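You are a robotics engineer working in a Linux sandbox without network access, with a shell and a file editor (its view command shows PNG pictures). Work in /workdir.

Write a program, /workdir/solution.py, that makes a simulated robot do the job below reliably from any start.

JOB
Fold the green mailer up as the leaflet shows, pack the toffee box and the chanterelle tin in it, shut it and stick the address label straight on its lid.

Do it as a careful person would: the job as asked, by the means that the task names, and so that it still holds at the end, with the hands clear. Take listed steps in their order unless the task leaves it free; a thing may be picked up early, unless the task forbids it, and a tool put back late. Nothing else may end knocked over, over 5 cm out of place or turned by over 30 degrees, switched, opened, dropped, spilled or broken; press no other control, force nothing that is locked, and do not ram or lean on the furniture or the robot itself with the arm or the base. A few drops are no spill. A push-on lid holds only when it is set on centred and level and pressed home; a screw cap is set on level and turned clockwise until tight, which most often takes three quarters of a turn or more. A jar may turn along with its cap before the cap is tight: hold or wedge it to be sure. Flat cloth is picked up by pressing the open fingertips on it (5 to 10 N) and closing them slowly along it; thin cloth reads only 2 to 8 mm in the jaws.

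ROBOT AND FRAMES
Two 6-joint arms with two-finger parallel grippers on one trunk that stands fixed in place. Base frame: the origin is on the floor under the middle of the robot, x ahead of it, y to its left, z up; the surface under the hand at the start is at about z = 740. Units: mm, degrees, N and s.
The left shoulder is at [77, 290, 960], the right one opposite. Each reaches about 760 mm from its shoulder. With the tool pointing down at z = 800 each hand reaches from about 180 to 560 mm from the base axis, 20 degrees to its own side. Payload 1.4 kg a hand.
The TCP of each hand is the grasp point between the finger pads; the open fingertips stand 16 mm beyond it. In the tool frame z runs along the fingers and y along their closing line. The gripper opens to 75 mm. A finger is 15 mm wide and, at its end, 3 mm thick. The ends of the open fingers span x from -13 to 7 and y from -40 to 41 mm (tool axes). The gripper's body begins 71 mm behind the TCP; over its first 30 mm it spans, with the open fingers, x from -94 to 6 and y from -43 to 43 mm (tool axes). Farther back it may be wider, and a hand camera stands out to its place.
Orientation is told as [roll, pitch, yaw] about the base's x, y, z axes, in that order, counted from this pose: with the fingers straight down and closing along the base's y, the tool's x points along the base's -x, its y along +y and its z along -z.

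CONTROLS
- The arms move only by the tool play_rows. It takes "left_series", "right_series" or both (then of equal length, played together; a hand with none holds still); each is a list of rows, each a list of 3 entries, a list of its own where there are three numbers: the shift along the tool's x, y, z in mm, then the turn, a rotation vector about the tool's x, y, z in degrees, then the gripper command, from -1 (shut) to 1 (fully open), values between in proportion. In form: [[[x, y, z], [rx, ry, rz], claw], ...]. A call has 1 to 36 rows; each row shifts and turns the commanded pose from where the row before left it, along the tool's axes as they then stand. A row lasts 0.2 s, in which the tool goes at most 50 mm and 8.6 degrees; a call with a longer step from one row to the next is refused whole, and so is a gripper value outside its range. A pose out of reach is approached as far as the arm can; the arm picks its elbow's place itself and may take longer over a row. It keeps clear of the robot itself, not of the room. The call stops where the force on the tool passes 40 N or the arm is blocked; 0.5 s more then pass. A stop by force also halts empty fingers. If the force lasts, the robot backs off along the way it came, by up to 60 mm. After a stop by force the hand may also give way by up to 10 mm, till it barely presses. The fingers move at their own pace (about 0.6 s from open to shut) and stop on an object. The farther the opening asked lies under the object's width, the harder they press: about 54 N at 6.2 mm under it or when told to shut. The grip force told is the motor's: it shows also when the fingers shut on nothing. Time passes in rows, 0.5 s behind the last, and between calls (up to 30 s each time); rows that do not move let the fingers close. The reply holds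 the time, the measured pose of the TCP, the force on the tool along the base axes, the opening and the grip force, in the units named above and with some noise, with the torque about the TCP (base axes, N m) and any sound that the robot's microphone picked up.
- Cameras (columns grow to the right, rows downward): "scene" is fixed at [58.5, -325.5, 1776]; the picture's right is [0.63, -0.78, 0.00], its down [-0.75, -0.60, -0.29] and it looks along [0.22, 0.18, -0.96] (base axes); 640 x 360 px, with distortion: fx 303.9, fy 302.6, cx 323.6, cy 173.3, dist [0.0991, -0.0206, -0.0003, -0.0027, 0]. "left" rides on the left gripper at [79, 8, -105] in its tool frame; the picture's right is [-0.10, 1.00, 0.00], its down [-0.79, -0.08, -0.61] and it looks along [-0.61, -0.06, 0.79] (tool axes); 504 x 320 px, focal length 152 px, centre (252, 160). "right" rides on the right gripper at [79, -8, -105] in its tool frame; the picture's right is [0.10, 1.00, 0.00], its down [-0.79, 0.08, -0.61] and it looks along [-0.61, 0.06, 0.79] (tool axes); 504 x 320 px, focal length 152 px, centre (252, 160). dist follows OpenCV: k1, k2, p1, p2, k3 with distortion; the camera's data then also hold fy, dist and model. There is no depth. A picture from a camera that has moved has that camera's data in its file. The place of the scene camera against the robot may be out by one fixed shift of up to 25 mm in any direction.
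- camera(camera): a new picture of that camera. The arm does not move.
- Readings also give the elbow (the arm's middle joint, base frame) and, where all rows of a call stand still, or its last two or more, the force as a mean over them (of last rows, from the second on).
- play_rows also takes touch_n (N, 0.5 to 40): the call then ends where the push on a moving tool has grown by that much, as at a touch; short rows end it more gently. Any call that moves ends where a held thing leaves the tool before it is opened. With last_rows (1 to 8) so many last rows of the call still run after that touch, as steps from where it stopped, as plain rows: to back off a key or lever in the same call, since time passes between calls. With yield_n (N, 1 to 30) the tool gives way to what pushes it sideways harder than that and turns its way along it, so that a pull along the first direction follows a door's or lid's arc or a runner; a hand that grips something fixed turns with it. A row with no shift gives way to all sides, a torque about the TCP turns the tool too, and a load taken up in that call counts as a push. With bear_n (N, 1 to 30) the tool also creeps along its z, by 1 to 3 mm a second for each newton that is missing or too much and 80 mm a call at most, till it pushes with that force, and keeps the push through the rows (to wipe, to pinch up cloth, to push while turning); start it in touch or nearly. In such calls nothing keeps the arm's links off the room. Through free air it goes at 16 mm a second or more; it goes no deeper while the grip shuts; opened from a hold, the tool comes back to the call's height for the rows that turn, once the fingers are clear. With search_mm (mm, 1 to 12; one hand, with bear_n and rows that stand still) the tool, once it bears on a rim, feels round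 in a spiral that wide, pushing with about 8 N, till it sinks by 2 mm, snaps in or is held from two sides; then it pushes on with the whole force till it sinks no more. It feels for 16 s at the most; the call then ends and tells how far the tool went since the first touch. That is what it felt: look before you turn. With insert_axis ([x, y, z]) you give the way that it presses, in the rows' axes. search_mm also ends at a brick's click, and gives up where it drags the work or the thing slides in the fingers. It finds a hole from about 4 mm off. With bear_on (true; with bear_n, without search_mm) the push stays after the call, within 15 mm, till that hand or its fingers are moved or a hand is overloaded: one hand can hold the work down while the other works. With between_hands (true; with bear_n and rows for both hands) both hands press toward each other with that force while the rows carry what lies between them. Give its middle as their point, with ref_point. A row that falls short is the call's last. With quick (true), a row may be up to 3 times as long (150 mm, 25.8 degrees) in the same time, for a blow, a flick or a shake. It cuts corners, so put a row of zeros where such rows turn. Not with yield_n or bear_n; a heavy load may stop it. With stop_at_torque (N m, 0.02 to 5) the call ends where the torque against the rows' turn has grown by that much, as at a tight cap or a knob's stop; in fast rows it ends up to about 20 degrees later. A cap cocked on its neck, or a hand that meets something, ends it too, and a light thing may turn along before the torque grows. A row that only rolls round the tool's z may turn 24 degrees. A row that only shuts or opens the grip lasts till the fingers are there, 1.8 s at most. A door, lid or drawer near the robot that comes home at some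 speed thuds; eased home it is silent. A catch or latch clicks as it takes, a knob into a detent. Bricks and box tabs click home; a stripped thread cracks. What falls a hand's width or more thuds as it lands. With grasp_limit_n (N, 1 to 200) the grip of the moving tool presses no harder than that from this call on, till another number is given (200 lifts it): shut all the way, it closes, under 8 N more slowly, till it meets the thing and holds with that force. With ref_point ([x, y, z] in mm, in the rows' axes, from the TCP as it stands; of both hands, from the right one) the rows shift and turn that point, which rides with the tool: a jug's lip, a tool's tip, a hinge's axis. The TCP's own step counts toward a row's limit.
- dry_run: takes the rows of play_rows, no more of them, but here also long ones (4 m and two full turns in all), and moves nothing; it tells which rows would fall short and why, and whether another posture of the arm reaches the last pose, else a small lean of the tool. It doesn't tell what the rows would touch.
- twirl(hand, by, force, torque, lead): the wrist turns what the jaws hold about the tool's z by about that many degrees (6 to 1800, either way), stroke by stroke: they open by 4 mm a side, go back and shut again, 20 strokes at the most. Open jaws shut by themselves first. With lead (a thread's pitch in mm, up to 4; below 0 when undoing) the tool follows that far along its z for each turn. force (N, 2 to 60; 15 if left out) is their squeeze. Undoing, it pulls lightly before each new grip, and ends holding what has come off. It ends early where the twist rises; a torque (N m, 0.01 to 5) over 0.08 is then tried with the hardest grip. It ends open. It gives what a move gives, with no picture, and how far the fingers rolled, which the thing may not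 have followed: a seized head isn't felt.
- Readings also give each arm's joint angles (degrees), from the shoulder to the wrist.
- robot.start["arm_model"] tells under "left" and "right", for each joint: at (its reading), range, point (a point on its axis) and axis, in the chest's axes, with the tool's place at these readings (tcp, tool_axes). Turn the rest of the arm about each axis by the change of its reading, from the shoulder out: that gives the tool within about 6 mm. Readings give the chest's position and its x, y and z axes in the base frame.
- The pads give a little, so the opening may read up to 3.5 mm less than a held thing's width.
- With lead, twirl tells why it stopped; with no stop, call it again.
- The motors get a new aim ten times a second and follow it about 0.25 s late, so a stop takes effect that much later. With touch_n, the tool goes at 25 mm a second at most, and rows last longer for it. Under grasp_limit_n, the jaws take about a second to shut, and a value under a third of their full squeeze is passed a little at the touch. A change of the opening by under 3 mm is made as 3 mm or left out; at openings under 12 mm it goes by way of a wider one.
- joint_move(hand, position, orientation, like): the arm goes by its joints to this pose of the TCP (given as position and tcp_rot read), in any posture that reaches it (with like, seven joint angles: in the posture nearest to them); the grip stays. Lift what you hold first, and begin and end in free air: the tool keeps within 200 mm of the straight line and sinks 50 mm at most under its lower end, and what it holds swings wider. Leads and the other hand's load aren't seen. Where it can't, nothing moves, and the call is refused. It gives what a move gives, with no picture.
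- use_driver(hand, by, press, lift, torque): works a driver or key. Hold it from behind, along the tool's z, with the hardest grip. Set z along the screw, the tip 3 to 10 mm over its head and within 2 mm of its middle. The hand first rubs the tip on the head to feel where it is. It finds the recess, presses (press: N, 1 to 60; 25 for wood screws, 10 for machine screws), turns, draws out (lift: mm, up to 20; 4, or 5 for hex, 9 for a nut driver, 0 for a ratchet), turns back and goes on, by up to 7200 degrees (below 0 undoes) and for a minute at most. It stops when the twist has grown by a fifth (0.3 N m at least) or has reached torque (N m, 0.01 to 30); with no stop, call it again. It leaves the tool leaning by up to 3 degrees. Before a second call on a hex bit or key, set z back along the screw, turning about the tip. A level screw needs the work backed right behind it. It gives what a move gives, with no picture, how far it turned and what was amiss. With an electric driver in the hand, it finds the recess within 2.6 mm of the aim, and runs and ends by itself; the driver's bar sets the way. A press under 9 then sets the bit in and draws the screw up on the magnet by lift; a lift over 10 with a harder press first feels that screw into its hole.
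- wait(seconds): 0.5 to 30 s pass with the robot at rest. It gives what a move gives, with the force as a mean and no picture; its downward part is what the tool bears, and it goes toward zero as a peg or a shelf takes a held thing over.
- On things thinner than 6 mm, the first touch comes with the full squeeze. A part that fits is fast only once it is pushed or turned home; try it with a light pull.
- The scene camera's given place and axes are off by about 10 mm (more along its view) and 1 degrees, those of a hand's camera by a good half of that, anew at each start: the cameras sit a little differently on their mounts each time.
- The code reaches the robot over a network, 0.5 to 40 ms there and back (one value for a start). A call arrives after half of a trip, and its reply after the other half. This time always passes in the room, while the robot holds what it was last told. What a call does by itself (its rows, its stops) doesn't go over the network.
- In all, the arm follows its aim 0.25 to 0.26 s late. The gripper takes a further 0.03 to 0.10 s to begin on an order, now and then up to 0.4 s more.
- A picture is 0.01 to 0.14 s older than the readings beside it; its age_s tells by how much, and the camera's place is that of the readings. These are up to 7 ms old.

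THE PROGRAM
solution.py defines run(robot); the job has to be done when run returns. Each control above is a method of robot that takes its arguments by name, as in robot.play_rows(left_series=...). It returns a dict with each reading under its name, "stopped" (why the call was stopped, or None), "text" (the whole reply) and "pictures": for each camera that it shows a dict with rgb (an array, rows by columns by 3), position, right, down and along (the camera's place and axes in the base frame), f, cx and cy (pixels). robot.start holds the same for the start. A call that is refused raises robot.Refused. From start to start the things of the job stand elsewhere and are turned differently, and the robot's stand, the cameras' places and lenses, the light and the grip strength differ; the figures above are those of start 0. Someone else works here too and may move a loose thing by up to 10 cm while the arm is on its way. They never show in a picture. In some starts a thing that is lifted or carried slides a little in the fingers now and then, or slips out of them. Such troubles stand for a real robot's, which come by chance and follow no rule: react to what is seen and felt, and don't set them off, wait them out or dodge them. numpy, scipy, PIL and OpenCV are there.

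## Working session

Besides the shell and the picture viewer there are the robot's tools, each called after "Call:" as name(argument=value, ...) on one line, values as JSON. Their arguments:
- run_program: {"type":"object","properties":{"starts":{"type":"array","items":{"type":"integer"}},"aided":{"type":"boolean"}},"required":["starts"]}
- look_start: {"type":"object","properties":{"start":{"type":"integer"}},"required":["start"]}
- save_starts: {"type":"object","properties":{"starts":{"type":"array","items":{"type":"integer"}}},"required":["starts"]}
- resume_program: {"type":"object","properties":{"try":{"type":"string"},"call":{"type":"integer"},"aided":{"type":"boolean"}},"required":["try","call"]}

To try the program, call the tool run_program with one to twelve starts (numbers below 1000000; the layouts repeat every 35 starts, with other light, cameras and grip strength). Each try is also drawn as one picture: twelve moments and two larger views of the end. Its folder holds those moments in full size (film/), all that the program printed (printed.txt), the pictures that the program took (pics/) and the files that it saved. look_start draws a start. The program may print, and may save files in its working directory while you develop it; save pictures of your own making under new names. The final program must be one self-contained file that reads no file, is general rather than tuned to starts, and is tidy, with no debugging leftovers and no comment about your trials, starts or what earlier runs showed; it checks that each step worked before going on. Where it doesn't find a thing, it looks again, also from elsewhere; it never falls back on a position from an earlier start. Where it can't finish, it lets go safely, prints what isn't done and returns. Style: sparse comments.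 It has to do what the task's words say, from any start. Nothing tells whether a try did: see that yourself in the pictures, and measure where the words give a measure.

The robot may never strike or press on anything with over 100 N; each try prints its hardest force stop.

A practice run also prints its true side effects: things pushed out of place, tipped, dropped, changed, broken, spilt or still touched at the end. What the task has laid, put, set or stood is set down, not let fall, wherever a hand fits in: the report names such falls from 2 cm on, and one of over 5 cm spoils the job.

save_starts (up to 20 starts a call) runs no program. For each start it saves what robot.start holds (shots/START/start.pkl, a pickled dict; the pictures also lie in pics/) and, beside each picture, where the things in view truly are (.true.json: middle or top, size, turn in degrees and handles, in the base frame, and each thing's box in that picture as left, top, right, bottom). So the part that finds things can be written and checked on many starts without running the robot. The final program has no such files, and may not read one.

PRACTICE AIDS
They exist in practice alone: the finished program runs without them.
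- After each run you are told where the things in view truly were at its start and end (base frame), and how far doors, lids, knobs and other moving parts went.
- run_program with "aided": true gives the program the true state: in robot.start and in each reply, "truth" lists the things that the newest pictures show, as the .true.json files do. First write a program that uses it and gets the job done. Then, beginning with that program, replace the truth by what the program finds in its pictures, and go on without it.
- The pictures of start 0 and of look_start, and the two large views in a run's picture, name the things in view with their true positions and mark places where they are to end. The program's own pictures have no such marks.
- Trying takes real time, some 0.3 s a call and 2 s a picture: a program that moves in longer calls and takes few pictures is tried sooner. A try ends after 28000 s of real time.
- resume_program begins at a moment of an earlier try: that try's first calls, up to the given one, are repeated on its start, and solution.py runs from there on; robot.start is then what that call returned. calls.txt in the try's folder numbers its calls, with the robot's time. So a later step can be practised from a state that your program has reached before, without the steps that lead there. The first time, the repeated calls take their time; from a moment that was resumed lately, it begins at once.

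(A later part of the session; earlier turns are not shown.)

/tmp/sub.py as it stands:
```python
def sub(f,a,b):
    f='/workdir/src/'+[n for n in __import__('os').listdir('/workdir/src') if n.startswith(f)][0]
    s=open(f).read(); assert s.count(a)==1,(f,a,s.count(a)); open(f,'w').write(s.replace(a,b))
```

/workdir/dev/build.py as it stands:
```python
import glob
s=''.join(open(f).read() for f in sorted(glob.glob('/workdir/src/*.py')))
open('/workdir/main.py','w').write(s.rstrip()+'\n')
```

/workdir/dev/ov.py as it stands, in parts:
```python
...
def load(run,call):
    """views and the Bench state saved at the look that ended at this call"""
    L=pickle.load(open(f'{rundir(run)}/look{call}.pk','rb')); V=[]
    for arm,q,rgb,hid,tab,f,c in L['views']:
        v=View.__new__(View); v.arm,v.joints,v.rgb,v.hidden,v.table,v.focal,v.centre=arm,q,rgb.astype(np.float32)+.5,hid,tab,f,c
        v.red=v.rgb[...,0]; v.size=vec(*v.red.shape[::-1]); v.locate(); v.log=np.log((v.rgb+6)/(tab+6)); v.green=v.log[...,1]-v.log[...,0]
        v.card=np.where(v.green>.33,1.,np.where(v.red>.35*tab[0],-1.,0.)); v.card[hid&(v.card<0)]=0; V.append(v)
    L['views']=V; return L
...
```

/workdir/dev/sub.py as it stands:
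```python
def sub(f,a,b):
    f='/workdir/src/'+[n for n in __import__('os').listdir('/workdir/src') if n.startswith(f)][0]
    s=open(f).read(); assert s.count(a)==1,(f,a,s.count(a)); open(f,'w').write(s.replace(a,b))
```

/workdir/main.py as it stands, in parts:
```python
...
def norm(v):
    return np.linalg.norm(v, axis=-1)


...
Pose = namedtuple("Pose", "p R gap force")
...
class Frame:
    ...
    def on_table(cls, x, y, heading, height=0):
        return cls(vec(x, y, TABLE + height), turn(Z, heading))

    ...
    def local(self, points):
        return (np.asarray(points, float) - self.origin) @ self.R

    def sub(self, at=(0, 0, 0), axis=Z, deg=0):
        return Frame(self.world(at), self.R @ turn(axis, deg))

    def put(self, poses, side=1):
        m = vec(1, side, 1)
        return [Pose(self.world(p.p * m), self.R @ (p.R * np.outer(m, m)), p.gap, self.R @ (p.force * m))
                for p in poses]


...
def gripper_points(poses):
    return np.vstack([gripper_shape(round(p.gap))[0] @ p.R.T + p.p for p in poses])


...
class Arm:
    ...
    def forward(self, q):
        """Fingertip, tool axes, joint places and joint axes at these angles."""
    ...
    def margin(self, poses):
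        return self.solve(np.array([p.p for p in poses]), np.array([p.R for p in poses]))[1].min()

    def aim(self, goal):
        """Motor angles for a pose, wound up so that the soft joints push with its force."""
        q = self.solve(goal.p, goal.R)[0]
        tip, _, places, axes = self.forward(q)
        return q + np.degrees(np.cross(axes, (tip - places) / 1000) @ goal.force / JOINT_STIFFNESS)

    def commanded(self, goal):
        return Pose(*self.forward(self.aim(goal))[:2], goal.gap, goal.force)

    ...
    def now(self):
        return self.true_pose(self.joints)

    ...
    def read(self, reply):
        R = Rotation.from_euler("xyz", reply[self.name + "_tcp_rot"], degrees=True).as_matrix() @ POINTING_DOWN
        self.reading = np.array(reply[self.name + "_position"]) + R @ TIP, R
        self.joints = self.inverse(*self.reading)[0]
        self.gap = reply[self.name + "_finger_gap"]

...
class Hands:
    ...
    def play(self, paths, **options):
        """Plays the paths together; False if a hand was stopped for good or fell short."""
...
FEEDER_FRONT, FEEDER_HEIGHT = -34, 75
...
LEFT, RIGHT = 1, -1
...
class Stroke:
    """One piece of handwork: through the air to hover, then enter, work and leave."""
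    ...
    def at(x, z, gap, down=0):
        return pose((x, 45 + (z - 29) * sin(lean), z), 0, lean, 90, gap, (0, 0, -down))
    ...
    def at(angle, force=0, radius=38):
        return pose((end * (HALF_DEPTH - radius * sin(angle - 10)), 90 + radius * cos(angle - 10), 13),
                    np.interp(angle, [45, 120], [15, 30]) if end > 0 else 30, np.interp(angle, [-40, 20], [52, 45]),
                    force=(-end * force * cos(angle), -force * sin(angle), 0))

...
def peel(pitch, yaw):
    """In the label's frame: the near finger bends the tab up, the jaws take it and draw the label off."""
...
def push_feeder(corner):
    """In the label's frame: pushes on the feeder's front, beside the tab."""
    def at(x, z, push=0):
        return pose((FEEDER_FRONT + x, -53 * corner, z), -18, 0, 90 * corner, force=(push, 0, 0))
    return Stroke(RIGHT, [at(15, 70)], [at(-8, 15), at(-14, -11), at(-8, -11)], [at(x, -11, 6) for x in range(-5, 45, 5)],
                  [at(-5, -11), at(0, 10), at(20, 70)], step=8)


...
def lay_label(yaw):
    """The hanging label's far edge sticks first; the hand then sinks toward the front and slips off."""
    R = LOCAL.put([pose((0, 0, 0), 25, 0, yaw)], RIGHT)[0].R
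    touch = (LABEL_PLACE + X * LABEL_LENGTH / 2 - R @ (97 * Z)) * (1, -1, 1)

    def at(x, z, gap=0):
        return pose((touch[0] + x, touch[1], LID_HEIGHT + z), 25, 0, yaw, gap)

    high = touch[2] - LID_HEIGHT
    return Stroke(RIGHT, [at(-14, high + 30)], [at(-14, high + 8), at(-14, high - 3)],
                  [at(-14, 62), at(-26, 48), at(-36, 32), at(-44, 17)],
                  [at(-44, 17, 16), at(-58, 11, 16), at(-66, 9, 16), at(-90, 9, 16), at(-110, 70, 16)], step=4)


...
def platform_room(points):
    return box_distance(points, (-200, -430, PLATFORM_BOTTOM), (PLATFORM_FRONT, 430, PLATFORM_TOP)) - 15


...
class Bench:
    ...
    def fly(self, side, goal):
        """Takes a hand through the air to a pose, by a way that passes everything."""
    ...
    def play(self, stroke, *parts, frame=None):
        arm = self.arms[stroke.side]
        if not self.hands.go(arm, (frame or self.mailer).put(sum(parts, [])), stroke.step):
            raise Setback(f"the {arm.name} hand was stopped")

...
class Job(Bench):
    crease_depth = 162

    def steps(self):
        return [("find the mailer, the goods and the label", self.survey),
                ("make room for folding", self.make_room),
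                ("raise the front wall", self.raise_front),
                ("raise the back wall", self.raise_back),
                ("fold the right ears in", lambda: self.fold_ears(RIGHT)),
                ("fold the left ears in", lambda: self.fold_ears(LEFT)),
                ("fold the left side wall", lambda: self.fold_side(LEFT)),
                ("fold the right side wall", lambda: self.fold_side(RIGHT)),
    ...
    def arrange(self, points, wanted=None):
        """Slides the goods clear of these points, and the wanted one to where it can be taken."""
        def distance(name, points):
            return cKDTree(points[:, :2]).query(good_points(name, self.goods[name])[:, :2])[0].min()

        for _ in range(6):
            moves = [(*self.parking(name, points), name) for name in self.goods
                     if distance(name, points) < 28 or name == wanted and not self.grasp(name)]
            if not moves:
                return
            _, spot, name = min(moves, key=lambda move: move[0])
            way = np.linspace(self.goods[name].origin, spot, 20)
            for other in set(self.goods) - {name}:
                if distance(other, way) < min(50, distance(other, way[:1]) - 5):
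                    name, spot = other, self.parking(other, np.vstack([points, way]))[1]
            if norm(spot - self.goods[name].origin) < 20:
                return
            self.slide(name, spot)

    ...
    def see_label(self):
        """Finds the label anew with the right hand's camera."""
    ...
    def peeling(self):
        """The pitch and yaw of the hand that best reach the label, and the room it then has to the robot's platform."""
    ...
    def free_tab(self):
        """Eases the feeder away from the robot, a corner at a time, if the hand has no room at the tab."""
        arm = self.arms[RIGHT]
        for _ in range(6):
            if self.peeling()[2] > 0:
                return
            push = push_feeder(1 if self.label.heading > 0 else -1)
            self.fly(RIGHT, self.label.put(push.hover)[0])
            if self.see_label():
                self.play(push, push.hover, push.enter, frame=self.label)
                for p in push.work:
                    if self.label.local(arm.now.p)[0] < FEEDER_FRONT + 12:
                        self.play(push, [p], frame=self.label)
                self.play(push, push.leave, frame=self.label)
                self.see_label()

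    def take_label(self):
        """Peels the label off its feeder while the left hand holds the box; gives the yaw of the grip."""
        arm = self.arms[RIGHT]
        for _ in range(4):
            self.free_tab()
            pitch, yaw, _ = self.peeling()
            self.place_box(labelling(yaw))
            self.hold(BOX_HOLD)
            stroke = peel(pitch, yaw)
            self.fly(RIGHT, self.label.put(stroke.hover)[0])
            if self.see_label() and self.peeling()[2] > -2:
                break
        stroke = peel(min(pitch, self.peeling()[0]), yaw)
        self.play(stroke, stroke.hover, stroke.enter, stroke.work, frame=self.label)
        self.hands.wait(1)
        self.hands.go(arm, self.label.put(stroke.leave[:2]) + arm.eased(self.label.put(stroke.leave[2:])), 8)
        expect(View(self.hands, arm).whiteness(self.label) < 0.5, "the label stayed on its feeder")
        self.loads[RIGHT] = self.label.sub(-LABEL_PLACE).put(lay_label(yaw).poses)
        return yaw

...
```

```bash
cd /workdir; cat solution.py; ls runs | tail -8; for d in runs/107_*; do echo $d; cat $d/log.txt | head -60 | cut -c1-170; done; cat /tmp/t59.py
```

```text
exec(open('/workdir/dev/harness.py').read())
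def run(robot):
    try: run2(robot)
    except Setback as e: print(e)
def run2(robot):
    r=Rec(robot); job=Job(r); RR[0]=r
    job.survey(); arm=job.arms[RIGHT]; H=job.hands
    def tr(w):
        t=r.truth.get('label feeder'); l=r.truth['address label']; log(w,'feeder',t and (t['centre'],t['yaw']),'label',l['centre'],l['yaw'],l['foot_top_z'],'tip',arm.now.p.round(),arm.gap)
    job.place_box=lambda s:0; job.hold=lambda s:0; tr('start')
    yaw=job.take_label(); tr('taken')
    dz={0:6,1:-6,2:0,3:0}[int(np.argmin([abs(job.label.origin[1]-y) for y in (-420,-363,-235,-445)]))]
    F=Frame.on_table(*((400,-20,0) if yaw>0 else (395,-85,14)),-61+dz); lay=lay_label(yaw); log('dz',dz)
    H.travel({arm:F.put(lay.hover)}); View(H,arm)
    job.play(lay,lay.hover,frame=F); tr('hover')
    for p in lay.enter+lay.work: job.play(lay,[p],frame=F); tr('  ')
    job.play(lay,lay.leave,frame=F); View(H,arm); tr('end')
    r.save()
104_start126
105_start126
106_start105
106_start106
106_start126
107_start105
107_start106
107_start126
runs/107_start105
start feeder ([292.0, -429.0, 777.0], -113.0) label [268.0, -418.0, 815.0] -113.0 [814.0, 816.0] tip [ 326. -171.  886.] 75.0
 [29] label True [ 263. -417.  -23.] err [-5.  1.] -0.4 (15, 90, np.float64(-3.9682835992780685))
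 [31] r  off [ 2.  -1.8 -0.8] F [ 6. -2.  0.] felt [-8.  4. -2.] gap 0.0
 [32] r  off [-2.4  0.2 -0.5] F [ 6. -2.  0.] felt [-3. -1. -1.] gap 0.0
 [33] r  off [-5.8  1.5  0.4] F [ 6. -2.  0.] felt [-10.   5.  -2.] gap 0.0
 [34] r  off [-8.9  2.8  1.5] F [ 6. -2.  0.] felt [-12.   5.  -2.] gap 0.0
 [35] r  off [-11.8   3.2   2.5] F [ 6. -2.  0.] felt [-11.   4.  -2.] gap 0.0
 [36] r  off [-14.8   3.9   3.2] F [ 6. -2.  0.] felt [-11.   7.   2.] gap 0.0
 [37] r  off [-17.1   4.9   4.1] F [ 6. -2.  0.] felt [-12.   4.   1.] gap 0.0
 [38] r  off [-19.9   5.3   5. ] F [ 6. -2.  0.] felt [-14.   4.   1.] gap 0.0
 [39] r  off [-22.5   6.6   5.5] F [ 6. -2.  0.] felt [-14.   5.   1.] gap 0.0
 [40] r  off [-23.8   6.5   6.6] F [ 6. -2.  0.] felt [-13.   3.   1.] gap 0.0
 [42] label True [ 269. -423.  -18.] err [-5.  2.] -0.0 (15, 90, np.float64(-1.1089425754690048))
 [44] label True [ 268. -423.  -18.] err [-6.  2.] 0.2 (15, 90, np.float64(-2.319467982786257))
 [46] r  off [ 2.8 -1.  -1.1] F [ 6. -2.  0.] felt [-10.   5.  -1.] gap 0.0
 [47] r  off [-0.7 -0.2 -0. ] F [ 6. -2.  0.] felt [-9.  4. -1.] gap 0.0
 [48] r  off [-4.3  0.8  1. ] F [ 6. -2.  0.] felt [-10.   3.  -0.] gap 0.0
 [49] r  off [-7.8  1.2  1.8] F [ 6. -2.  0.] felt [-10.   3.  -1.] gap 0.0
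 [50] r  off [-10.8   1.8   2.7] F [ 6. -2.  0.] felt [-12.   3.  -0.] gap 0.0
 [51] r  off [-13.9   2.4   3.4] F [ 6. -2.  0.] felt [-12.   2.   1.] gap 0.0
 [52] r  off [-16.2   2.4   4.2] F [ 6. -2.  0.] felt [-13.   4.   1.] gap 0.0
 [53] r  off [-18.8   2.8   5.2] F [ 6. -2.  0.] felt [-14.   4.   1.] gap 0.0
 [54] r  off [-20.2   3.2   6.4] F [ 6. -2.  0.] felt [-11.   1.   2.] gap 0.0
 [56] label True [ 275. -430.  -13.] err [-5.  2.] -0.3 (15, -90, np.float64(6.206734329246881))
 [58] label True [ 276. -432.  -14.] err [-4.  0.] -0.9 (15, -90, np.float64(7.216832797968134))
  whiteness 0.16
taken feeder ([306.0, -438.0, 777.0], -103.0) label [286.0, -438.0, 912.0] -104.0 [856.0, 967.0] tip [ 279. -431.  944.] 0.2
dz 6
hover feeder ([306.0, -438.0, 777.0], -103.0) label [417.0, -104.0, 836.0] -75.0 [783.0, 890.0] tip [ 402. -102.  867.] 0.2
   feeder ([306.0, -438.0, 777.0], -103.0) label [416.0, -105.0, 814.0] -76.0 [761.0, 868.0] tip [ 401. -101.  845.] 0.2
   feeder ([306.0, -438.0, 777.0], -103.0) label [416.0, -105.0, 803.0] -76.0 [750.0, 857.0] tip [ 400. -102.  834.] 0.2
   feeder ([306.0, -438.0, 777.0], -103.0) label [429.0, -101.0, 789.0] -76.0 [743.0, 834.0] tip [ 401. -102.  812.] 0.2
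   feeder ([306.0, -438.0, 777.0], -103.0) label [424.0, -103.0, 781.0] -76.0 [743.0, 820.0] tip [ 389. -104.  798.] 0.2
   feeder ([306.0, -438.0, 777.0], -103.0) label [418.0, -105.0, 773.0] -76.0 [743.0, 804.0] tip [ 379. -107.  782.] 0.2
   feeder ([306.0, -438.0, 777.0], -103.0) label [413.0, -106.0, 766.0] -76.0 [743.0, 789.0] tip [ 372. -109.  767.] 0.2
end feeder ([306.0, -438.0, 777.0], -103.0) label [326.0, -140.0, 797.0] -101.0 [757.0, 837.0] tip [ 307. -125.  818.] 16.3
runs/107_start106
start feeder ([265.0, -371.0, 777.0], -107.0) label [240.0, -363.0, 815.0] -107.0 [814.0, 816.0] tip [ 325. -165.  889.] 74.9
 [29] label True [ 239. -358.  -15.] err [-1.  5.] 1.9 (15, 90, np.float64(-21.490736286945435))
 [31] r  off [ 3.3 -0.7 -0.1] F [ 6. -2.  0.] felt [-3. -1. -3.] gap 0.0
 [32] r  off [-1.3  0.5  0.2] F [ 6. -2.  0.] felt [-9.  3. -2.] gap 0.0
 [33] r  off [-5.   1.   1.2] F [ 6. -2.  0.] felt [-10.   4.  -2.] gap 0.0
 [34] r  off [-8.   1.6  2.2] F [ 6. -2.  0.] felt [-12.   3.  -1.] gap 0.0
 [35] r  off [-11.4   2.2   3.1] F [ 6. -2.  0.] felt [-11.   2.  -2.] gap 0.0
 [36] r  off [-14.2   2.3   4. ] F [ 6. -2.  0.] felt [-13.   3.   1.] gap 0.0
 [37] r  off [-17.5   3.    4.8] F [ 6. -2.  0.] felt [-12.   3.   0.] gap 0.0
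 [38] r  off [-19.7   3.    5.6] F [ 6. -2.  0.] felt [-14.   3.  -2.] gap 0.0
 [39] r  off [-22.3   3.6   6.5] F [ 6. -2.  0.] felt [-14.   3.   0.] gap 0.0
 [41] label True [ 245. -362.  -11.] err [-1.  7.] 2.1 (15, 90, np.float64(-21.5901557907124))
 [43] label True [ 245. -362.  -11.] err [-1.  7.] 2.3 (15, 90, np.float64(-21.581857998143278))
 [45] r  off [ 2.2 -1.2 -1.1] F [ 6. -1.  0.] felt [-6.  2. -0.] gap 0.0
 [46] r  off [-1.1 -0.5  0.3] F [ 6. -1.  0.] felt [-9.  2. -1.] gap 0.0
 [47] r  off [-5.2 -0.1  0.9] F [ 6. -1.  0.] felt [-10.   3.  -2.] gap 0.0
 [48] r  off [-9.   0.5  1.9] F [ 6. -1.  0.] felt [-12.   2.  -1.] gap 0.0
 [49] r  off [-11.5   0.4   2.9] F [ 6. -1.  0.] felt [-14.   3.  -2.] gap 0.0
 [50] r  off [-15.6   0.8   3.1] F [ 6. -1.  0.] felt [-16.   2.  -1.] gap 0.0
 [51] r  off [-17.6   0.8   4.5] F [ 6. -1.  0.] felt [-12.   1.   0.] gap 0.0
 [52] r  off [-19.7   0.9   5.6] F [ 6. -1.  0.] felt [-13.   1.   1.] gap 0.0
 [53] r  off [-21.7   0.9   6.5] F [ 6. -1.  0.] felt [-15.   1.   1.] gap 0.0
 [55] label True [ 252. -367.   -6.] err [-0.  8.] 1.9 (15, 90, np.float64(-18.506178712128133))
 [59] label True [ 250. -371.   -7.] err [-2.  4.] 1.3 (15, 90, np.float64(-20.425935840497743))
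  > 60 ["right hand out of reach, approached as far as the arm can: row 28 (row 28: the arm would meet the robot's body; short by 5.0 mm and 0.0 degrees)"]
 [60] r FAILED off [ 1.1  0.7 25.9] F [0. 0. 0.] felt [-0.  1.  1.] gap 0.0
runs/107_start126
start feeder ([260.0, -237.0, 777.0], -96.0) label [234.0, -234.0, 815.0] -96.0 [814.0, 816.0] tip [ 314. -177.  886.] 75.0
 [29] label True [ 216. -232.   -6.] err [-18.   2.] 0.3 (15, -90, np.float64(-30.389469669588266))
 [31] r  off [ 1.9  0.6 -0.6] F [ 6. -1.  0.] felt [-7. -0. -1.] gap 0.0
 [32] r  off [-2.5  1.   0.1] F [ 6. -1.  0.] felt [-10.   0.  -2.] gap 0.0
 [33] r  off [-6.3  1.   0.8] F [ 6. -1.  0.] felt [-11.   0.  -2.] gap 0.0
 [34] r  off [-10.    0.7   1.4] F [ 6. -1.  0.] felt [-10.   0.   1.] gap 0.0
 [35] r  off [-13.2   0.2   2. ] F [ 6. -1.  0.] felt [-12.   0.  -2.] gap 0.0
 [36] r  off [-15.2  -0.9   3.3] F [ 6. -1.  0.] felt [-11.  -0.  -1.] gap 0.0
 [37] r  off [-18.5  -1.1   3.8] F [ 6. -1.  0.] felt [-13.  -1.  -1.] gap 0.0
 [38] r  off [-22.2  -1.4   4.4] F [ 6. -1.  0.] felt [-14.  -1.   0.] gap 0.0
 [39] r  off [-23.4  -2.5   5.3] F [ 6. -1.  0.] felt [-13.  -0.   0.] gap 0.0
 [40] r  off [-25.1  -3.    6.3] F [ 6. -1.  0.] felt [-16.  -1.   3.] gap 0.0
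 [42] label True [ 223. -238.    0.] err [-19.   3.] 0.5 (15, -90, np.float64(-21.039942054992878))
 [45] label True [ 223. -242.    0.] err [-19.  -1.] 0.1 (15, -90, np.float64(-21.546294178904077))
 [47] r  off [ 2.7  1.6 -0.8] F [6. 0. 0.] felt [-4.  2.  0.] gap 0.0
 [48] r  off [-1.8  1.6 -0.7] F [6. 0. 0.] felt [-10.   0.  -1.] gap 0.0
 [49] r  off [ 1.5  3.4 -0.9] F [6. 0. 0.] felt [-7.  0.  0.] gap 0.0
 [50] r  off [-2.6  3.5 -0.3] F [6. 0. 0.] felt [-11.  -0.  -2.] gap 0.0
 [51] r  off [-7.   3.6  0.3] F [6. 0. 0.] felt [-10.  -1.  -0.] gap 0.0
 [52] r  off [-8.7  5.3  0.7] F [6. 0. 0.] felt [-12.   0.  -0.] gap 0.0
 [53] r  off [-9.3  7.8  1.1] F [6. 0. 0.] felt [-11.   3.  -1.] gap 0.0
 [55] label True [ 229. -238.   -4.] err [-18.  -2.] 0.1 (15, -90, np.float64(-17.79069589437745))
 [60] label True [ 229. -236.   -3.] err [-18.   0.] 0.8 (15, -90, np.float64(-17.634171932977807))
  > 61 ["right hand out of reach, approached as far as the arm can: row 20 (row 20: the arm would meet the robot's body; short by 7.0 mm and 0.0 degrees)"]
 [61] r FAILED off [ 1.6 -0.4 34.1] F [0. 0. 0.] felt [1. 0. 0.] gap 0.0
import sys; sys.path.insert(0,'/workdir')
import main; from main import *
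exec(open('/workdir/dev/hooks.py').read())
d=sys.argv[1]; a,b=map(int,sys.argv[2:4])
job,n,tr=pickle.load(open(d+'/step5.pk','rb'))
st,lg=pickle.load(open(d+'/rec.pk','rb')); T={}
for i,(name,kw,r) in enumerate(lg[:b]):
    T.update({t['name'].replace('green mailer ',''):t for t in r.get('truth',[])})
    if i+1<a: continue
    if 'left_position' not in r or name=='camera': print(i+1,name); continue
    m=T['green mailer']; M=Frame.on_table(*m['centre'][:2],m['yaw']+90); out=''
    for arm in job.hands.arms:
        arm.read(r); out+=f" {arm.name[0]} {M.local(arm.now.p).round(1)} F{np.round(r.get(arm.name+'_contact_force',[0]))} g{arm.gap}"
    s=sys.argv[4]
    print(i+1,out,m['centre'][2],[ (T[s+k]['now'],T[s+k]['centre'][2]) for k in (' outer wall',' wall top',' inner wall')])
```

```bash
cd /workdir; cat /tmp/c1.py; grep -n "FEEDER_FRONT\|^TAB\|LABEL_LENGTH" src/*.py | head; cat dev/hooks.py; cat > /tmp/c2.py <<'E'
import sys,pickle; sys.path.insert(0,'/workdir')
import main; from main import *
for s,n in ((106,60),(126,61)):
    st,lg=pickle.load(open(f'runs/107_start{s}/rec.pk','rb'))
    job=pickle.load(open(f'runs/103_start{s}/step0.pk','rb'))[0]; arm=job.arms[RIGHT]
    name,kw,r=lg[n-1]; print(r['text'][:900])
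    arm.read(r); p,R=arm.reading
    P=Pose(p,R,0,np.zeros(3)); pts=gripper_points([P]); rm=platform_room(pts); print(p.round(),arm.now.p.round(),rm.min(),pts[rm.argmin()].round(),arm.joints.round(), R.round(2))
    print(arm.forward(arm.joints)[2].round())
E
python3 /tmp/c2.py
```

```text
import sys; sys.path.insert(0,'/workdir')
import main; from main import *
exec(open('/workdir/dev/hooks.py').read())
for d in sorted(glob.glob('runs/10[1-3]_*/step11.pk')):
    job,n,tr=pickle.load(open(d,'rb')); print(d[5:-10],job.label.place.round(),np.round(job.peeling()),end='; ')
print()
for c in(1,-1): print(push_feeder(c).hover[0].p.round(),push_feeder(c).hover[0].R[:,0].round(1))
src/a_base.py:11:TABLE = 740.0
src/b_vision.py:306:LABEL_LENGTH, LABEL_WIDTH, TAB = 114, 76, 24
src/b_vision.py:307:FEEDER_FRONT, FEEDER_HEIGHT = -34, 75
src/b_vision.py:311:    x, y = LABEL_LENGTH / 2 - inset, LABEL_WIDTH / 2 - inset
src/c_moves.py:244:        return pose((TAB - LABEL_LENGTH / 2 + x, 0, z), pitch, 0, yaw, gap, finger=-np.sign(yaw))
src/c_moves.py:257:        return pose((FEEDER_FRONT + x, -53 * corner, z), -18, 0, 90 * corner, force=(push, 0, 0))
src/c_moves.py:268:    touch = (LABEL_PLACE + X * LABEL_LENGTH / 2 - R @ (97 * Z)) * (1, -1, 1)
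src/f_job.py:482:                    if self.label.local(arm.now.p)[0] < FEEDER_FRONT + 12:
import pickle,glob,time,os
np.set_printoptions(precision=1,suppress=True,linewidth=170)
class Rec:
    def __init__(s,robot,n=0):
        s.r=robot; s.n=n; s.Refused=robot.Refused; s.log=[]; s.truth={}
        s.start=dict(robot.start); s.note(s.start)
        if 'arm_model' not in s.start: s.start['arm_model']=pickle.load(open('/workdir/shots/10/start.pkl','rb'))['arm_model']
    def note(s,r):
        s.last=r
        s.seen={t['name'].replace('green mailer ',''):t for t in r.get('truth',[])}; s.truth.update(s.seen)
    def __getattr__(s,name):
        if name.startswith('__'): raise AttributeError(name)
        def call(**kw):
            r=getattr(s.r,name)(**kw); s.n+=1; s.note(r)
            s.log.append((name,kw,r))
            extra=[l for l in r['text'].split('\n') if l and not l.startswith(('clock','left_','right_','chest','left joints','right joints','stops so far'))]
            if extra and name!='camera': log('  >',s.n,[e[:160] for e in extra])
            return r
        return call
    def save(s): pickle.dump((s.start,s.log),open('rec.pk','wb'))
class Replay:
    Refused=RuntimeError
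    def __init__(s,run):
        s.start,s.log=pickle.load(open(run+'/rec.pk','rb')); s.i=0
    def __getattr__(s,name):
        def call(**kw):
            n,k,r=s.log[s.i]; s.i+=1; assert n==name,(n,name,s.i); return r
        return callTraceback (most recent call last):
  File "/tmp/c2.py", line 4, in <module>
    st,lg=pickle.load(open(f'runs/107_start{s}/rec.pk','rb'))
                      ~~~~^^^^^^^^^^^^^^^^^^^^^^^^^^^^^^^^^^
FileNotFoundError: [Errno 2] No such file or directory: 'runs/107_start106/rec.pk'
```

```bash
cd /workdir; tail -3 runs/107_start106/calls.txt | cut -c1-400; cat > /tmp/c2.py <<'E'
import sys,pickle; sys.path.insert(0,'/workdir')
import main; from main import *
np.set_printoptions(precision=1,suppress=True,linewidth=170)
for s,places in ((106,((239,-358,-15),(245,-362,-11),(250,-371,-7))),(126,((216,-232,-6),(223,-242,0.1),(229,-236,-3)))):
    job=pickle.load(open(f'runs/103_start{s}/step0.pk','rb'))[0]; arm=job.arms[RIGHT]
    for pl in places:
      L=Frame.on_table(*pl,75); st=push_feeder(1 if pl[2]>0 else -1)
      for p in L.put(st.enter[:2]):
        c=arm.commanded(p); pts=gripper_points([c]); rm=platform_room(pts); q=arm.aim(p)
        print(s,pl,c.p.round(),rm.min().round(),pts[rm.argmin()].round(),q.round(),arm.margin([p]).round(), arm.forward(q)[2][2:5].round().tolist())
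E
python3 /tmp/c2.py
```

```text
58 95.8 s play_rows
59 95.8 s camera
60 102.3 s play_rows
106 (239, -358, -15) [ 187. -403.  832.] 3.0 [ 179. -424.  855.] [-45.   6. 119.  71.   8.  66.] 31.0 [[94.0, -334.0, 1223.0], [240.0, -478.0, 1077.0], [226.0, -464.0, 1006.0]]
106 (239, -358, -15) [ 181. -401.  806.] -7.0 [ 170. -428.  837.] [-45.   9. 123.  64.   8.  66.] 37.0 [[104.0, -344.0, 1221.0], [234.0, -477.0, 1051.0], [220.0, -462.0, 980.0]]
106 (245, -362, -11) [ 196. -410.  832.] 13.0 [ 189. -432.  855.] [-43.   8. 116.  71.   9.  64.] 31.0 [[103.0, -341.0, 1221.0], [253.0, -483.0, 1077.0], [238.0, -469.0, 1006.0]]
106 (245, -362, -11) [ 190. -409.  806.] 5.0 [ 181. -437.  837.] [-44.  11. 120.  64.   9.  63.] 38.0 [[112.0, -351.0, 1219.0], [247.0, -482.0, 1051.0], [232.0, -467.0, 980.0]]
106 (250, -371, -7) [ 204. -423.  832.] 23.0 [ 200. -432.  839.] [-43.  11. 113.  71.  10.  60.] 31.0 [[112.0, -349.0, 1219.0], [264.0, -492.0, 1077.0], [250.0, -478.0, 1005.0]]
106 (250, -371, -7) [ 198. -422.  806.] 17.0 [ 194. -431.  813.] [-44.  14. 117.  64.  10.  59.] 37.0 [[121.0, -359.0, 1216.0], [258.0, -491.0, 1051.0], [244.0, -477.0, 979.0]]
126 (216, -232, -6) [ 187. -284.  832.] 6.0 [ 183. -307.  855.] [-12.  -8. 133.  71.   1.  86.] 28.0 [[42.0, -296.0, 1221.0], [247.0, -338.0, 1080.0], [228.0, -335.0, 1008.0]]
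126 (216, -232, -6) [ 182. -284.  805.] -3.0 [ 174. -325.  852.] [-12.  -5. 137.  62.   1.  86.] 23.0 [[58.0, -300.0, 1223.0], [241.0, -338.0, 1053.0], [222.0, -334.0, 982.0]]
126 (223, -242, 0.1) [ 195. -178.  832.] 16.0 [ 193. -184.  832.] [ 40.   6. 118.  67. -12. -50.] 33.0 [[97.0, -268.0, 1222.0], [257.0, -133.0, 1081.0], [246.0, -142.0, 1009.0]]
126 (223, -242, 0.1) [ 189. -178.  805.] 10.0 [ 187. -185.  835.] [ 41.   9. 122.  59. -13. -49.] 39.0 [[107.0, -258.0, 1221.0], [250.0, -133.0, 1055.0], [240.0, -141.0, 982.0]]
126 (229, -236, -3) [ 203. -291.  832.] 23.0 [ 198. -319.  862.] [-12.  -4. 129.  70.   2.  83.] 29.0 [[62.0, -300.0, 1223.0], [265.0, -342.0, 1080.0], [246.0, -338.0, 1008.0]]
126 (229, -236, -3) [ 197. -290.  805.] 14.0 [ 191. -332.  852.] [-12.  -1. 133.  62.   2.  83.] 27.0 [[77.0, -304.0, 1224.0], [259.0, -342.0, 1053.0], [241.0, -338.0, 982.0]]
```

```bash
cd /workdir; ls runs/107_start106 runs/107_start106/pics | tr '\n' ' '; tail -8 runs/107_start106/calls.txt; tail -9 runs/107_start126/calls.txt; cat runs/107_start106/printed.txt | tail -5; sed -n 300,407p src/b_vision.py
```

```text
runs/107_start106: calls.txt film film.png log.txt pics printed.txt solution.py  runs/107_start106/pics: 000_left.json 000_left.png 000_right.json 000_right.png 000_scene.json 000_scene.png 002_left.json 002_left.png 003_right.json 003_right.png 005_left.json 005_left.png 006_right.json 006_right.png 009_left.json 009_left.png 010_right.json 010_right.png 012_left.json 012_left.png 013_right.json 013_right.png 016_left.json 016_left.png 017_right.json 017_right.png 019_left.json 019_left.png 020_right.json 020_right.png 023_left.json 023_left.png 024_right.json 024_right.png 026_left.json 026_left.png 027_right.json 027_right.png 029_left.json 029_left.png 030_right.json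 030_right.png 033_right.json 033_right.png 048_right.json 048_right.png 050_right.json 050_right.png 065_right.json 065_right.png 067_right.json 067_right.png 070_right.json 070_right.png 53 85.6 s play_rows
54 90.1 s play_rows
55 90.1 s camera
56 91.2 s play_rows
57 91.2 s camera
58 95.8 s play_rows
59 95.8 s camera
60 102.3 s play_rows
53 94.7 s play_rows
54 99.0 s play_rows
55 99.1 s camera
56 107.5 s play_rows
57 108.9 s play_rows
58 108.9 s camera
59 112.2 s play_rows
60 112.2 s camera
61 117.2 s play_rows
the right hand was stopped
            error += 5 * view.sample(view.hidden, rim, 0).any()
            if error < best[0] and 170 < x < 800 and -350 < y < 750:
                best = error, Frame.on_table(x, y, angle + 90 * (b > a))
    return best[1]


LABEL_LENGTH, LABEL_WIDTH, TAB = 114, 76, 24
FEEDER_FRONT, FEEDER_HEIGHT = -34, 75


def label_rim(inset):
    x, y = LABEL_LENGTH / 2 - inset, LABEL_WIDTH / 2 - inset
    return border([(-x, -y), (x, -y), (x, y), (-x, y)], 5)


def fit_label(views, frame_of, start, spread, beyond):
    """Fits the label's bright outline, from beyond on toward its far end, against a darker ground."""
    points, along = (a[label_rim(0)[0][:, 0] > beyond] for a in label_rim(0))
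    points, outward = lifted(points, 0), lifted(along[:, ::-1] * (1, -1), 0)

    def match(x, reach):
        def pixels(x, p=points):
            return np.array([view.pixels(frame_of(x).world(p)) for view in views])
        q = pixels(x)
        run = pixels(x, points + lifted(along, 0)) - q
        n = run[..., ::-1] * (1, -1) / norm(run)[..., None]
        n *= np.sign(((pixels(x, points + outward) - q) * n).sum(-1))[..., None]
        seen = np.array([(view.sample(~view.hidden, p, 0) > 0) for view, p in zip(views, q)])
        distance, found = np.hstack([view.edges(p[s], m[s], reach, True) for view, p, m, s in zip(views, q, n, seen)])
        return lambda x: (pixels(x) * n).sum(-1)[seen], distance, found
    return fit_edges(match, start, spread, (5, 4, 3, 2, 2))


def find_label(views):
    """The label's frame on the feeder, x pointing away from the tab; None if it is not seen."""
    inner, outer = label_rim(9)[0][::2], label_rim(-9)[0][::2]
    outer = outer[outer[:, 0] > -25]
    pattern = ([(view, np.where(view.hidden, 0, np.clip(view.red / view.table[0] * 5 - 3, -1, 1))) for view in views],
               lifted(np.vstack([inner, outer]), TABLE + FEEDER_HEIGHT),
               np.r_[np.full(len(inner), 1 / len(inner)), np.full(len(outer), -1 / len(outer))])
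    near = search(*pattern, np.arange(190, 720, 9), np.arange(-600, -80, 9), range(-70, 71, 10))
    near = search_near(*pattern, near, 12, 9, 13)
    place, count, share = fit_label(views, lambda x: Frame.on_table(*x, FEEDER_HEIGHT), near, (8, 8, 5), -28)
    return Frame.on_table(*place, FEEDER_HEIGHT) if count > 30 and share > 0.7 else None


def table_edges(views):
    """The near and left edges (normal, offset) of what has the table's colour in most sightings."""
    xs, ys = np.arange(120, 560, 12), np.arange(-500, 800, 12)
    spots = lifted(grid(xs, ys), TABLE)
    votes = np.zeros((2, len(spots)))
    for view in views:
        level = view.log.mean(2)
        plain = (np.abs(view.log - level[..., None]).max(2) < 0.09) & (level > -0.3)
        q = view.pixels(spots)
        seen = (view.sample(~view.hidden, q, 0) > 0) & (norm(spots - view.camera.origin) < 600)
        votes += [seen * view.sample(plain, q, 0), seen]
    bare = (votes[0] > 0.7 * votes[1] + 0.5).reshape(len(xs), -1).astype(np.uint8)
    bare = cv2.morphologyEx(bare, cv2.MORPH_OPEN, np.ones((3, 3)))
    lines = ConvexHull(spots[bare.ravel() > 0, :2]).equations
    return lines[(lines[:, 0] < -0.9) | (lines[:, 1] > 0.9)]


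def fingertips(views):
    """Pixels of both open fingertips: what stays dark in all of one hand's pictures."""
    light = np.max([view.rgb.max(2) / view.table.max() for view in views], axis=0)
    tips = []
    for x, y in np.round(views[0].pixels(FINGER_CORNERS, views[0].in_hand)).astype(int):
        patch = cv2.resize(light[y - 22:y + 26, x - 20:x + 20], None, fx=4, fy=4, interpolation=cv2.INTER_CUBIC)
        dark = patch < (np.percentile(patch, 5) + np.percentile(patch, 70)) / 2
        labels = cv2.connectedComponents(dark.astype(np.uint8))[1]
        rows, columns = np.nonzero(labels == np.bincount(labels[dark]).argmax())
        apex = vec(columns[rows < rows.min() + 4].mean(), rows.min())
        tips.append((apex + 0.5) / 4 - 0.5 + (x - 20, y - 22))
    return np.array(tips)


FINGER_CORNERS = np.array([[4.5, -39.8, 0], [4.5, 39.8, 0]])


def calibrate(arms, views, place):
    """Fits joint offsets, camera mounts and the robot's stance to pictures of the flat blank; gives its frame."""
    own = [[view for view in views if view.arm is arm] for arm in arms]
    tips = np.concatenate([fingertips(group).ravel() for group in own])

    def state(x):
        for arm, errors in zip(arms, x[6:].reshape(2, 12)):
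            arm.offsets, arm.mount = errors[:6], errors[6:]
            arm.stand = Frame(vec(0, 0, TABLE + x[3]) - turn(vec(*x[4:6], 0)) @ (Z * TABLE), turn(vec(*x[4:6], 0)))
        for view in views:
            view.locate()
        return panel_frames(Frame.on_table(*x[:3]), {})

    def tip_pixels():
        return np.concatenate([g[0].pixels(FINGER_CORNERS, g[0].in_hand).ravel() for g in own])

    def match(x, reach):
        project, distance, found = card_matcher(views, state)(x, reach)
        return (lambda x: np.r_[project(x), tip_pixels()],
                np.r_[distance, tips - tip_pixels()], np.r_[found, np.full(len(tips), 30)])

    start = np.r_[place, 4, 0, 1, np.zeros(24)]
    spread = [30, 30, 8, 4, 0.4, 0.7] + [1.5, 1, 1, 3, 2, 3, 5, 5, 5, 0.5, 0.5, 0.5] * 2
    x, _, share = fit_edges(match, start, spread, (28, 22, 16, 12, 8, 5, 3, 2, 2))
    state(x if share > 0.7 else start)
    return Frame.on_table(*x[:3]) if share > 0.7 else None
```

```bash
cd /workdir; cat > /tmp/e.py <<'E'
exec(open('/tmp/sub.py').read())
sub('c','''    return Stroke(RIGHT, [at(-14, high + 30)], [at(-14, high + 8), at(-14, high - 3)],
                  [at(-14, 62), at(-26, 48), at(-36, 32), at(-44, 17)],''','''    return Stroke(RIGHT, [at(0, high + 30)], [at(0, high + 8), at(0, high - 3)],
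                  [at(-10, 75), at(-24, 53), at(-36, 32), at(-44, 17)],''')
sub('c','for x in range(-5, 45, 5)]','for x in range(-5, 50, 5)]')
sub('f','''        for _ in range(6):
            if self.peeling()[2] > 0:
                return
            push = push_feeder(1 if self.label.heading > 0 else -1)
            self.fly(RIGHT, self.label.put(push.hover)[0])
            if self.see_label():
                self.play(push, push.hover, push.enter, frame=self.label)
                for p in push.work:
                    if self.label.local(arm.now.p)[0] < FEEDER_FRONT + 12:
                        self.play(push, [p], frame=self.label)
                self.play(push, push.leave, frame=self.label)
                self.see_label()
''','''        for _ in range(8):
            if self.peeling()[2] > 0 or norm(self.label.origin - self.first_label.origin) > 38:
                return
            push = push_feeder(1 if self.label.heading > 0 else -1)
            self.fly(RIGHT, self.label.put(push.hover)[0])
            if self.see_label():
                self.fly(RIGHT, self.label.put(push.hover)[0])
                self.play(push, push.enter, frame=self.label)
                for p in push.work:
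                    if self.label.local(arm.now.p)[0] < FEEDER_FRONT + 14:
                        self.play(push, [p], frame=self.label)
                self.play(push, push.leave, frame=self.label)
                self.see_label()
''')
sub('f','''        arm = self.arms[RIGHT]
        for _ in range(8):
            if self.peeling()[2] > 0 or norm(self.label.origin - self.first_label.origin) > 38:''','''        arm, first = self.arms[RIGHT], self.label.origin
        for _ in range(8):
            if self.peeling()[2] > 0 or norm(self.label.origin - first) > 38:''')
sub('f','''        stroke = peel(min(pitch, self.peeling()[0]), yaw)
''','''        stroke = peel(min(pitch, self.peeling()[0]), yaw)
        self.fly(RIGHT, self.label.put(stroke.hover)[0])
''')
sub('f','self.play(stroke, stroke.hover, stroke.enter, stroke.work, frame=self.label)','self.play(stroke, stroke.enter, stroke.work, frame=self.label)')
E
python3 /tmp/e.py; python3 dev/build.py; printf "exec(open('/workdir/dev/harness.py').read())\nmain.ATTEMPTS=3\ndef run(robot): dev(robot,99)\n" > solution.py; rm -rf /tmp/src_108; cp -r src /tmp/src_108; sed -n '/def free_tab/,/def stick_label/p' main.py
```

```text
    def free_tab(self):
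        """Eases the feeder away from the robot, a corner at a time, if the hand has no room at the tab."""
        arm, first = self.arms[RIGHT], self.label.origin
        for _ in range(8):
            if self.peeling()[2] > 0 or norm(self.label.origin - first) > 38:
                return
            push = push_feeder(1 if self.label.heading > 0 else -1)
            self.fly(RIGHT, self.label.put(push.hover)[0])
            if self.see_label():
                self.fly(RIGHT, self.label.put(push.hover)[0])
                self.play(push, push.enter, frame=self.label)
                for p in push.work:
                    if self.label.local(arm.now.p)[0] < FEEDER_FRONT + 14:
                        self.play(push, [p], frame=self.label)
                self.play(push, push.leave, frame=self.label)
                self.see_label()

    def take_label(self):
        """Peels the label off its feeder while the left hand holds the box; gives the yaw of the grip."""
        arm = self.arms[RIGHT]
        for _ in range(4):
            self.free_tab()
            pitch, yaw, _ = self.peeling()
            self.place_box(labelling(yaw))
            self.hold(BOX_HOLD)
            stroke = peel(pitch, yaw)
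            self.fly(RIGHT, self.label.put(stroke.hover)[0])
            if self.see_label() and self.peeling()[2] > -2:
                break
        stroke = peel(min(pitch, self.peeling()[0]), yaw)
        self.fly(RIGHT, self.label.put(stroke.hover)[0])
        self.play(stroke, stroke.enter, stroke.work, frame=self.label)
        self.hands.wait(1)
        self.hands.go(arm, self.label.put(stroke.leave[:2]) + arm.eased(self.label.put(stroke.leave[2:])), 8)
        expect(View(self.hands, arm).whiteness(self.label) < 0.5, "the label stayed on its feeder")
        self.loads[RIGHT] = self.label.sub(-LABEL_PLACE).put(lay_label(yaw).poses)
        return yaw

    def stick_label(self):
```

```bash
cd /workdir; cat > /tmp/e.py <<'E'
exec(open('/tmp/sub.py').read())
sub('f','''        arm, first = self.arms[RIGHT], self.label.origin
        for _ in range(8):
            if self.peeling()[2] > 0 or norm(self.label.origin - first) > 38:''','''        arm = self.arms[RIGHT]
        for _ in range(8):
            if self.peeling()[2] > 0 or norm(self.feeder_shift) > 38:''')
sub('f','''                self.play(push, push.leave, frame=self.label)
                self.see_label()
''','''                self.play(push, push.leave, frame=self.label)
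                before = self.label.origin
                self.see_label()
                self.feeder_shift = self.feeder_shift + self.label.origin - before
''')
sub('f','''    crease_depth = 162
''','''    crease_depth = 162
    feeder_shift = np.zeros(3)
''')
E
python3 /tmp/e.py; python3 dev/build.py; rm -rf /tmp/src_108; cp -r src /tmp/src_108; python3 -c "import main"
```

```text
(no output)
```

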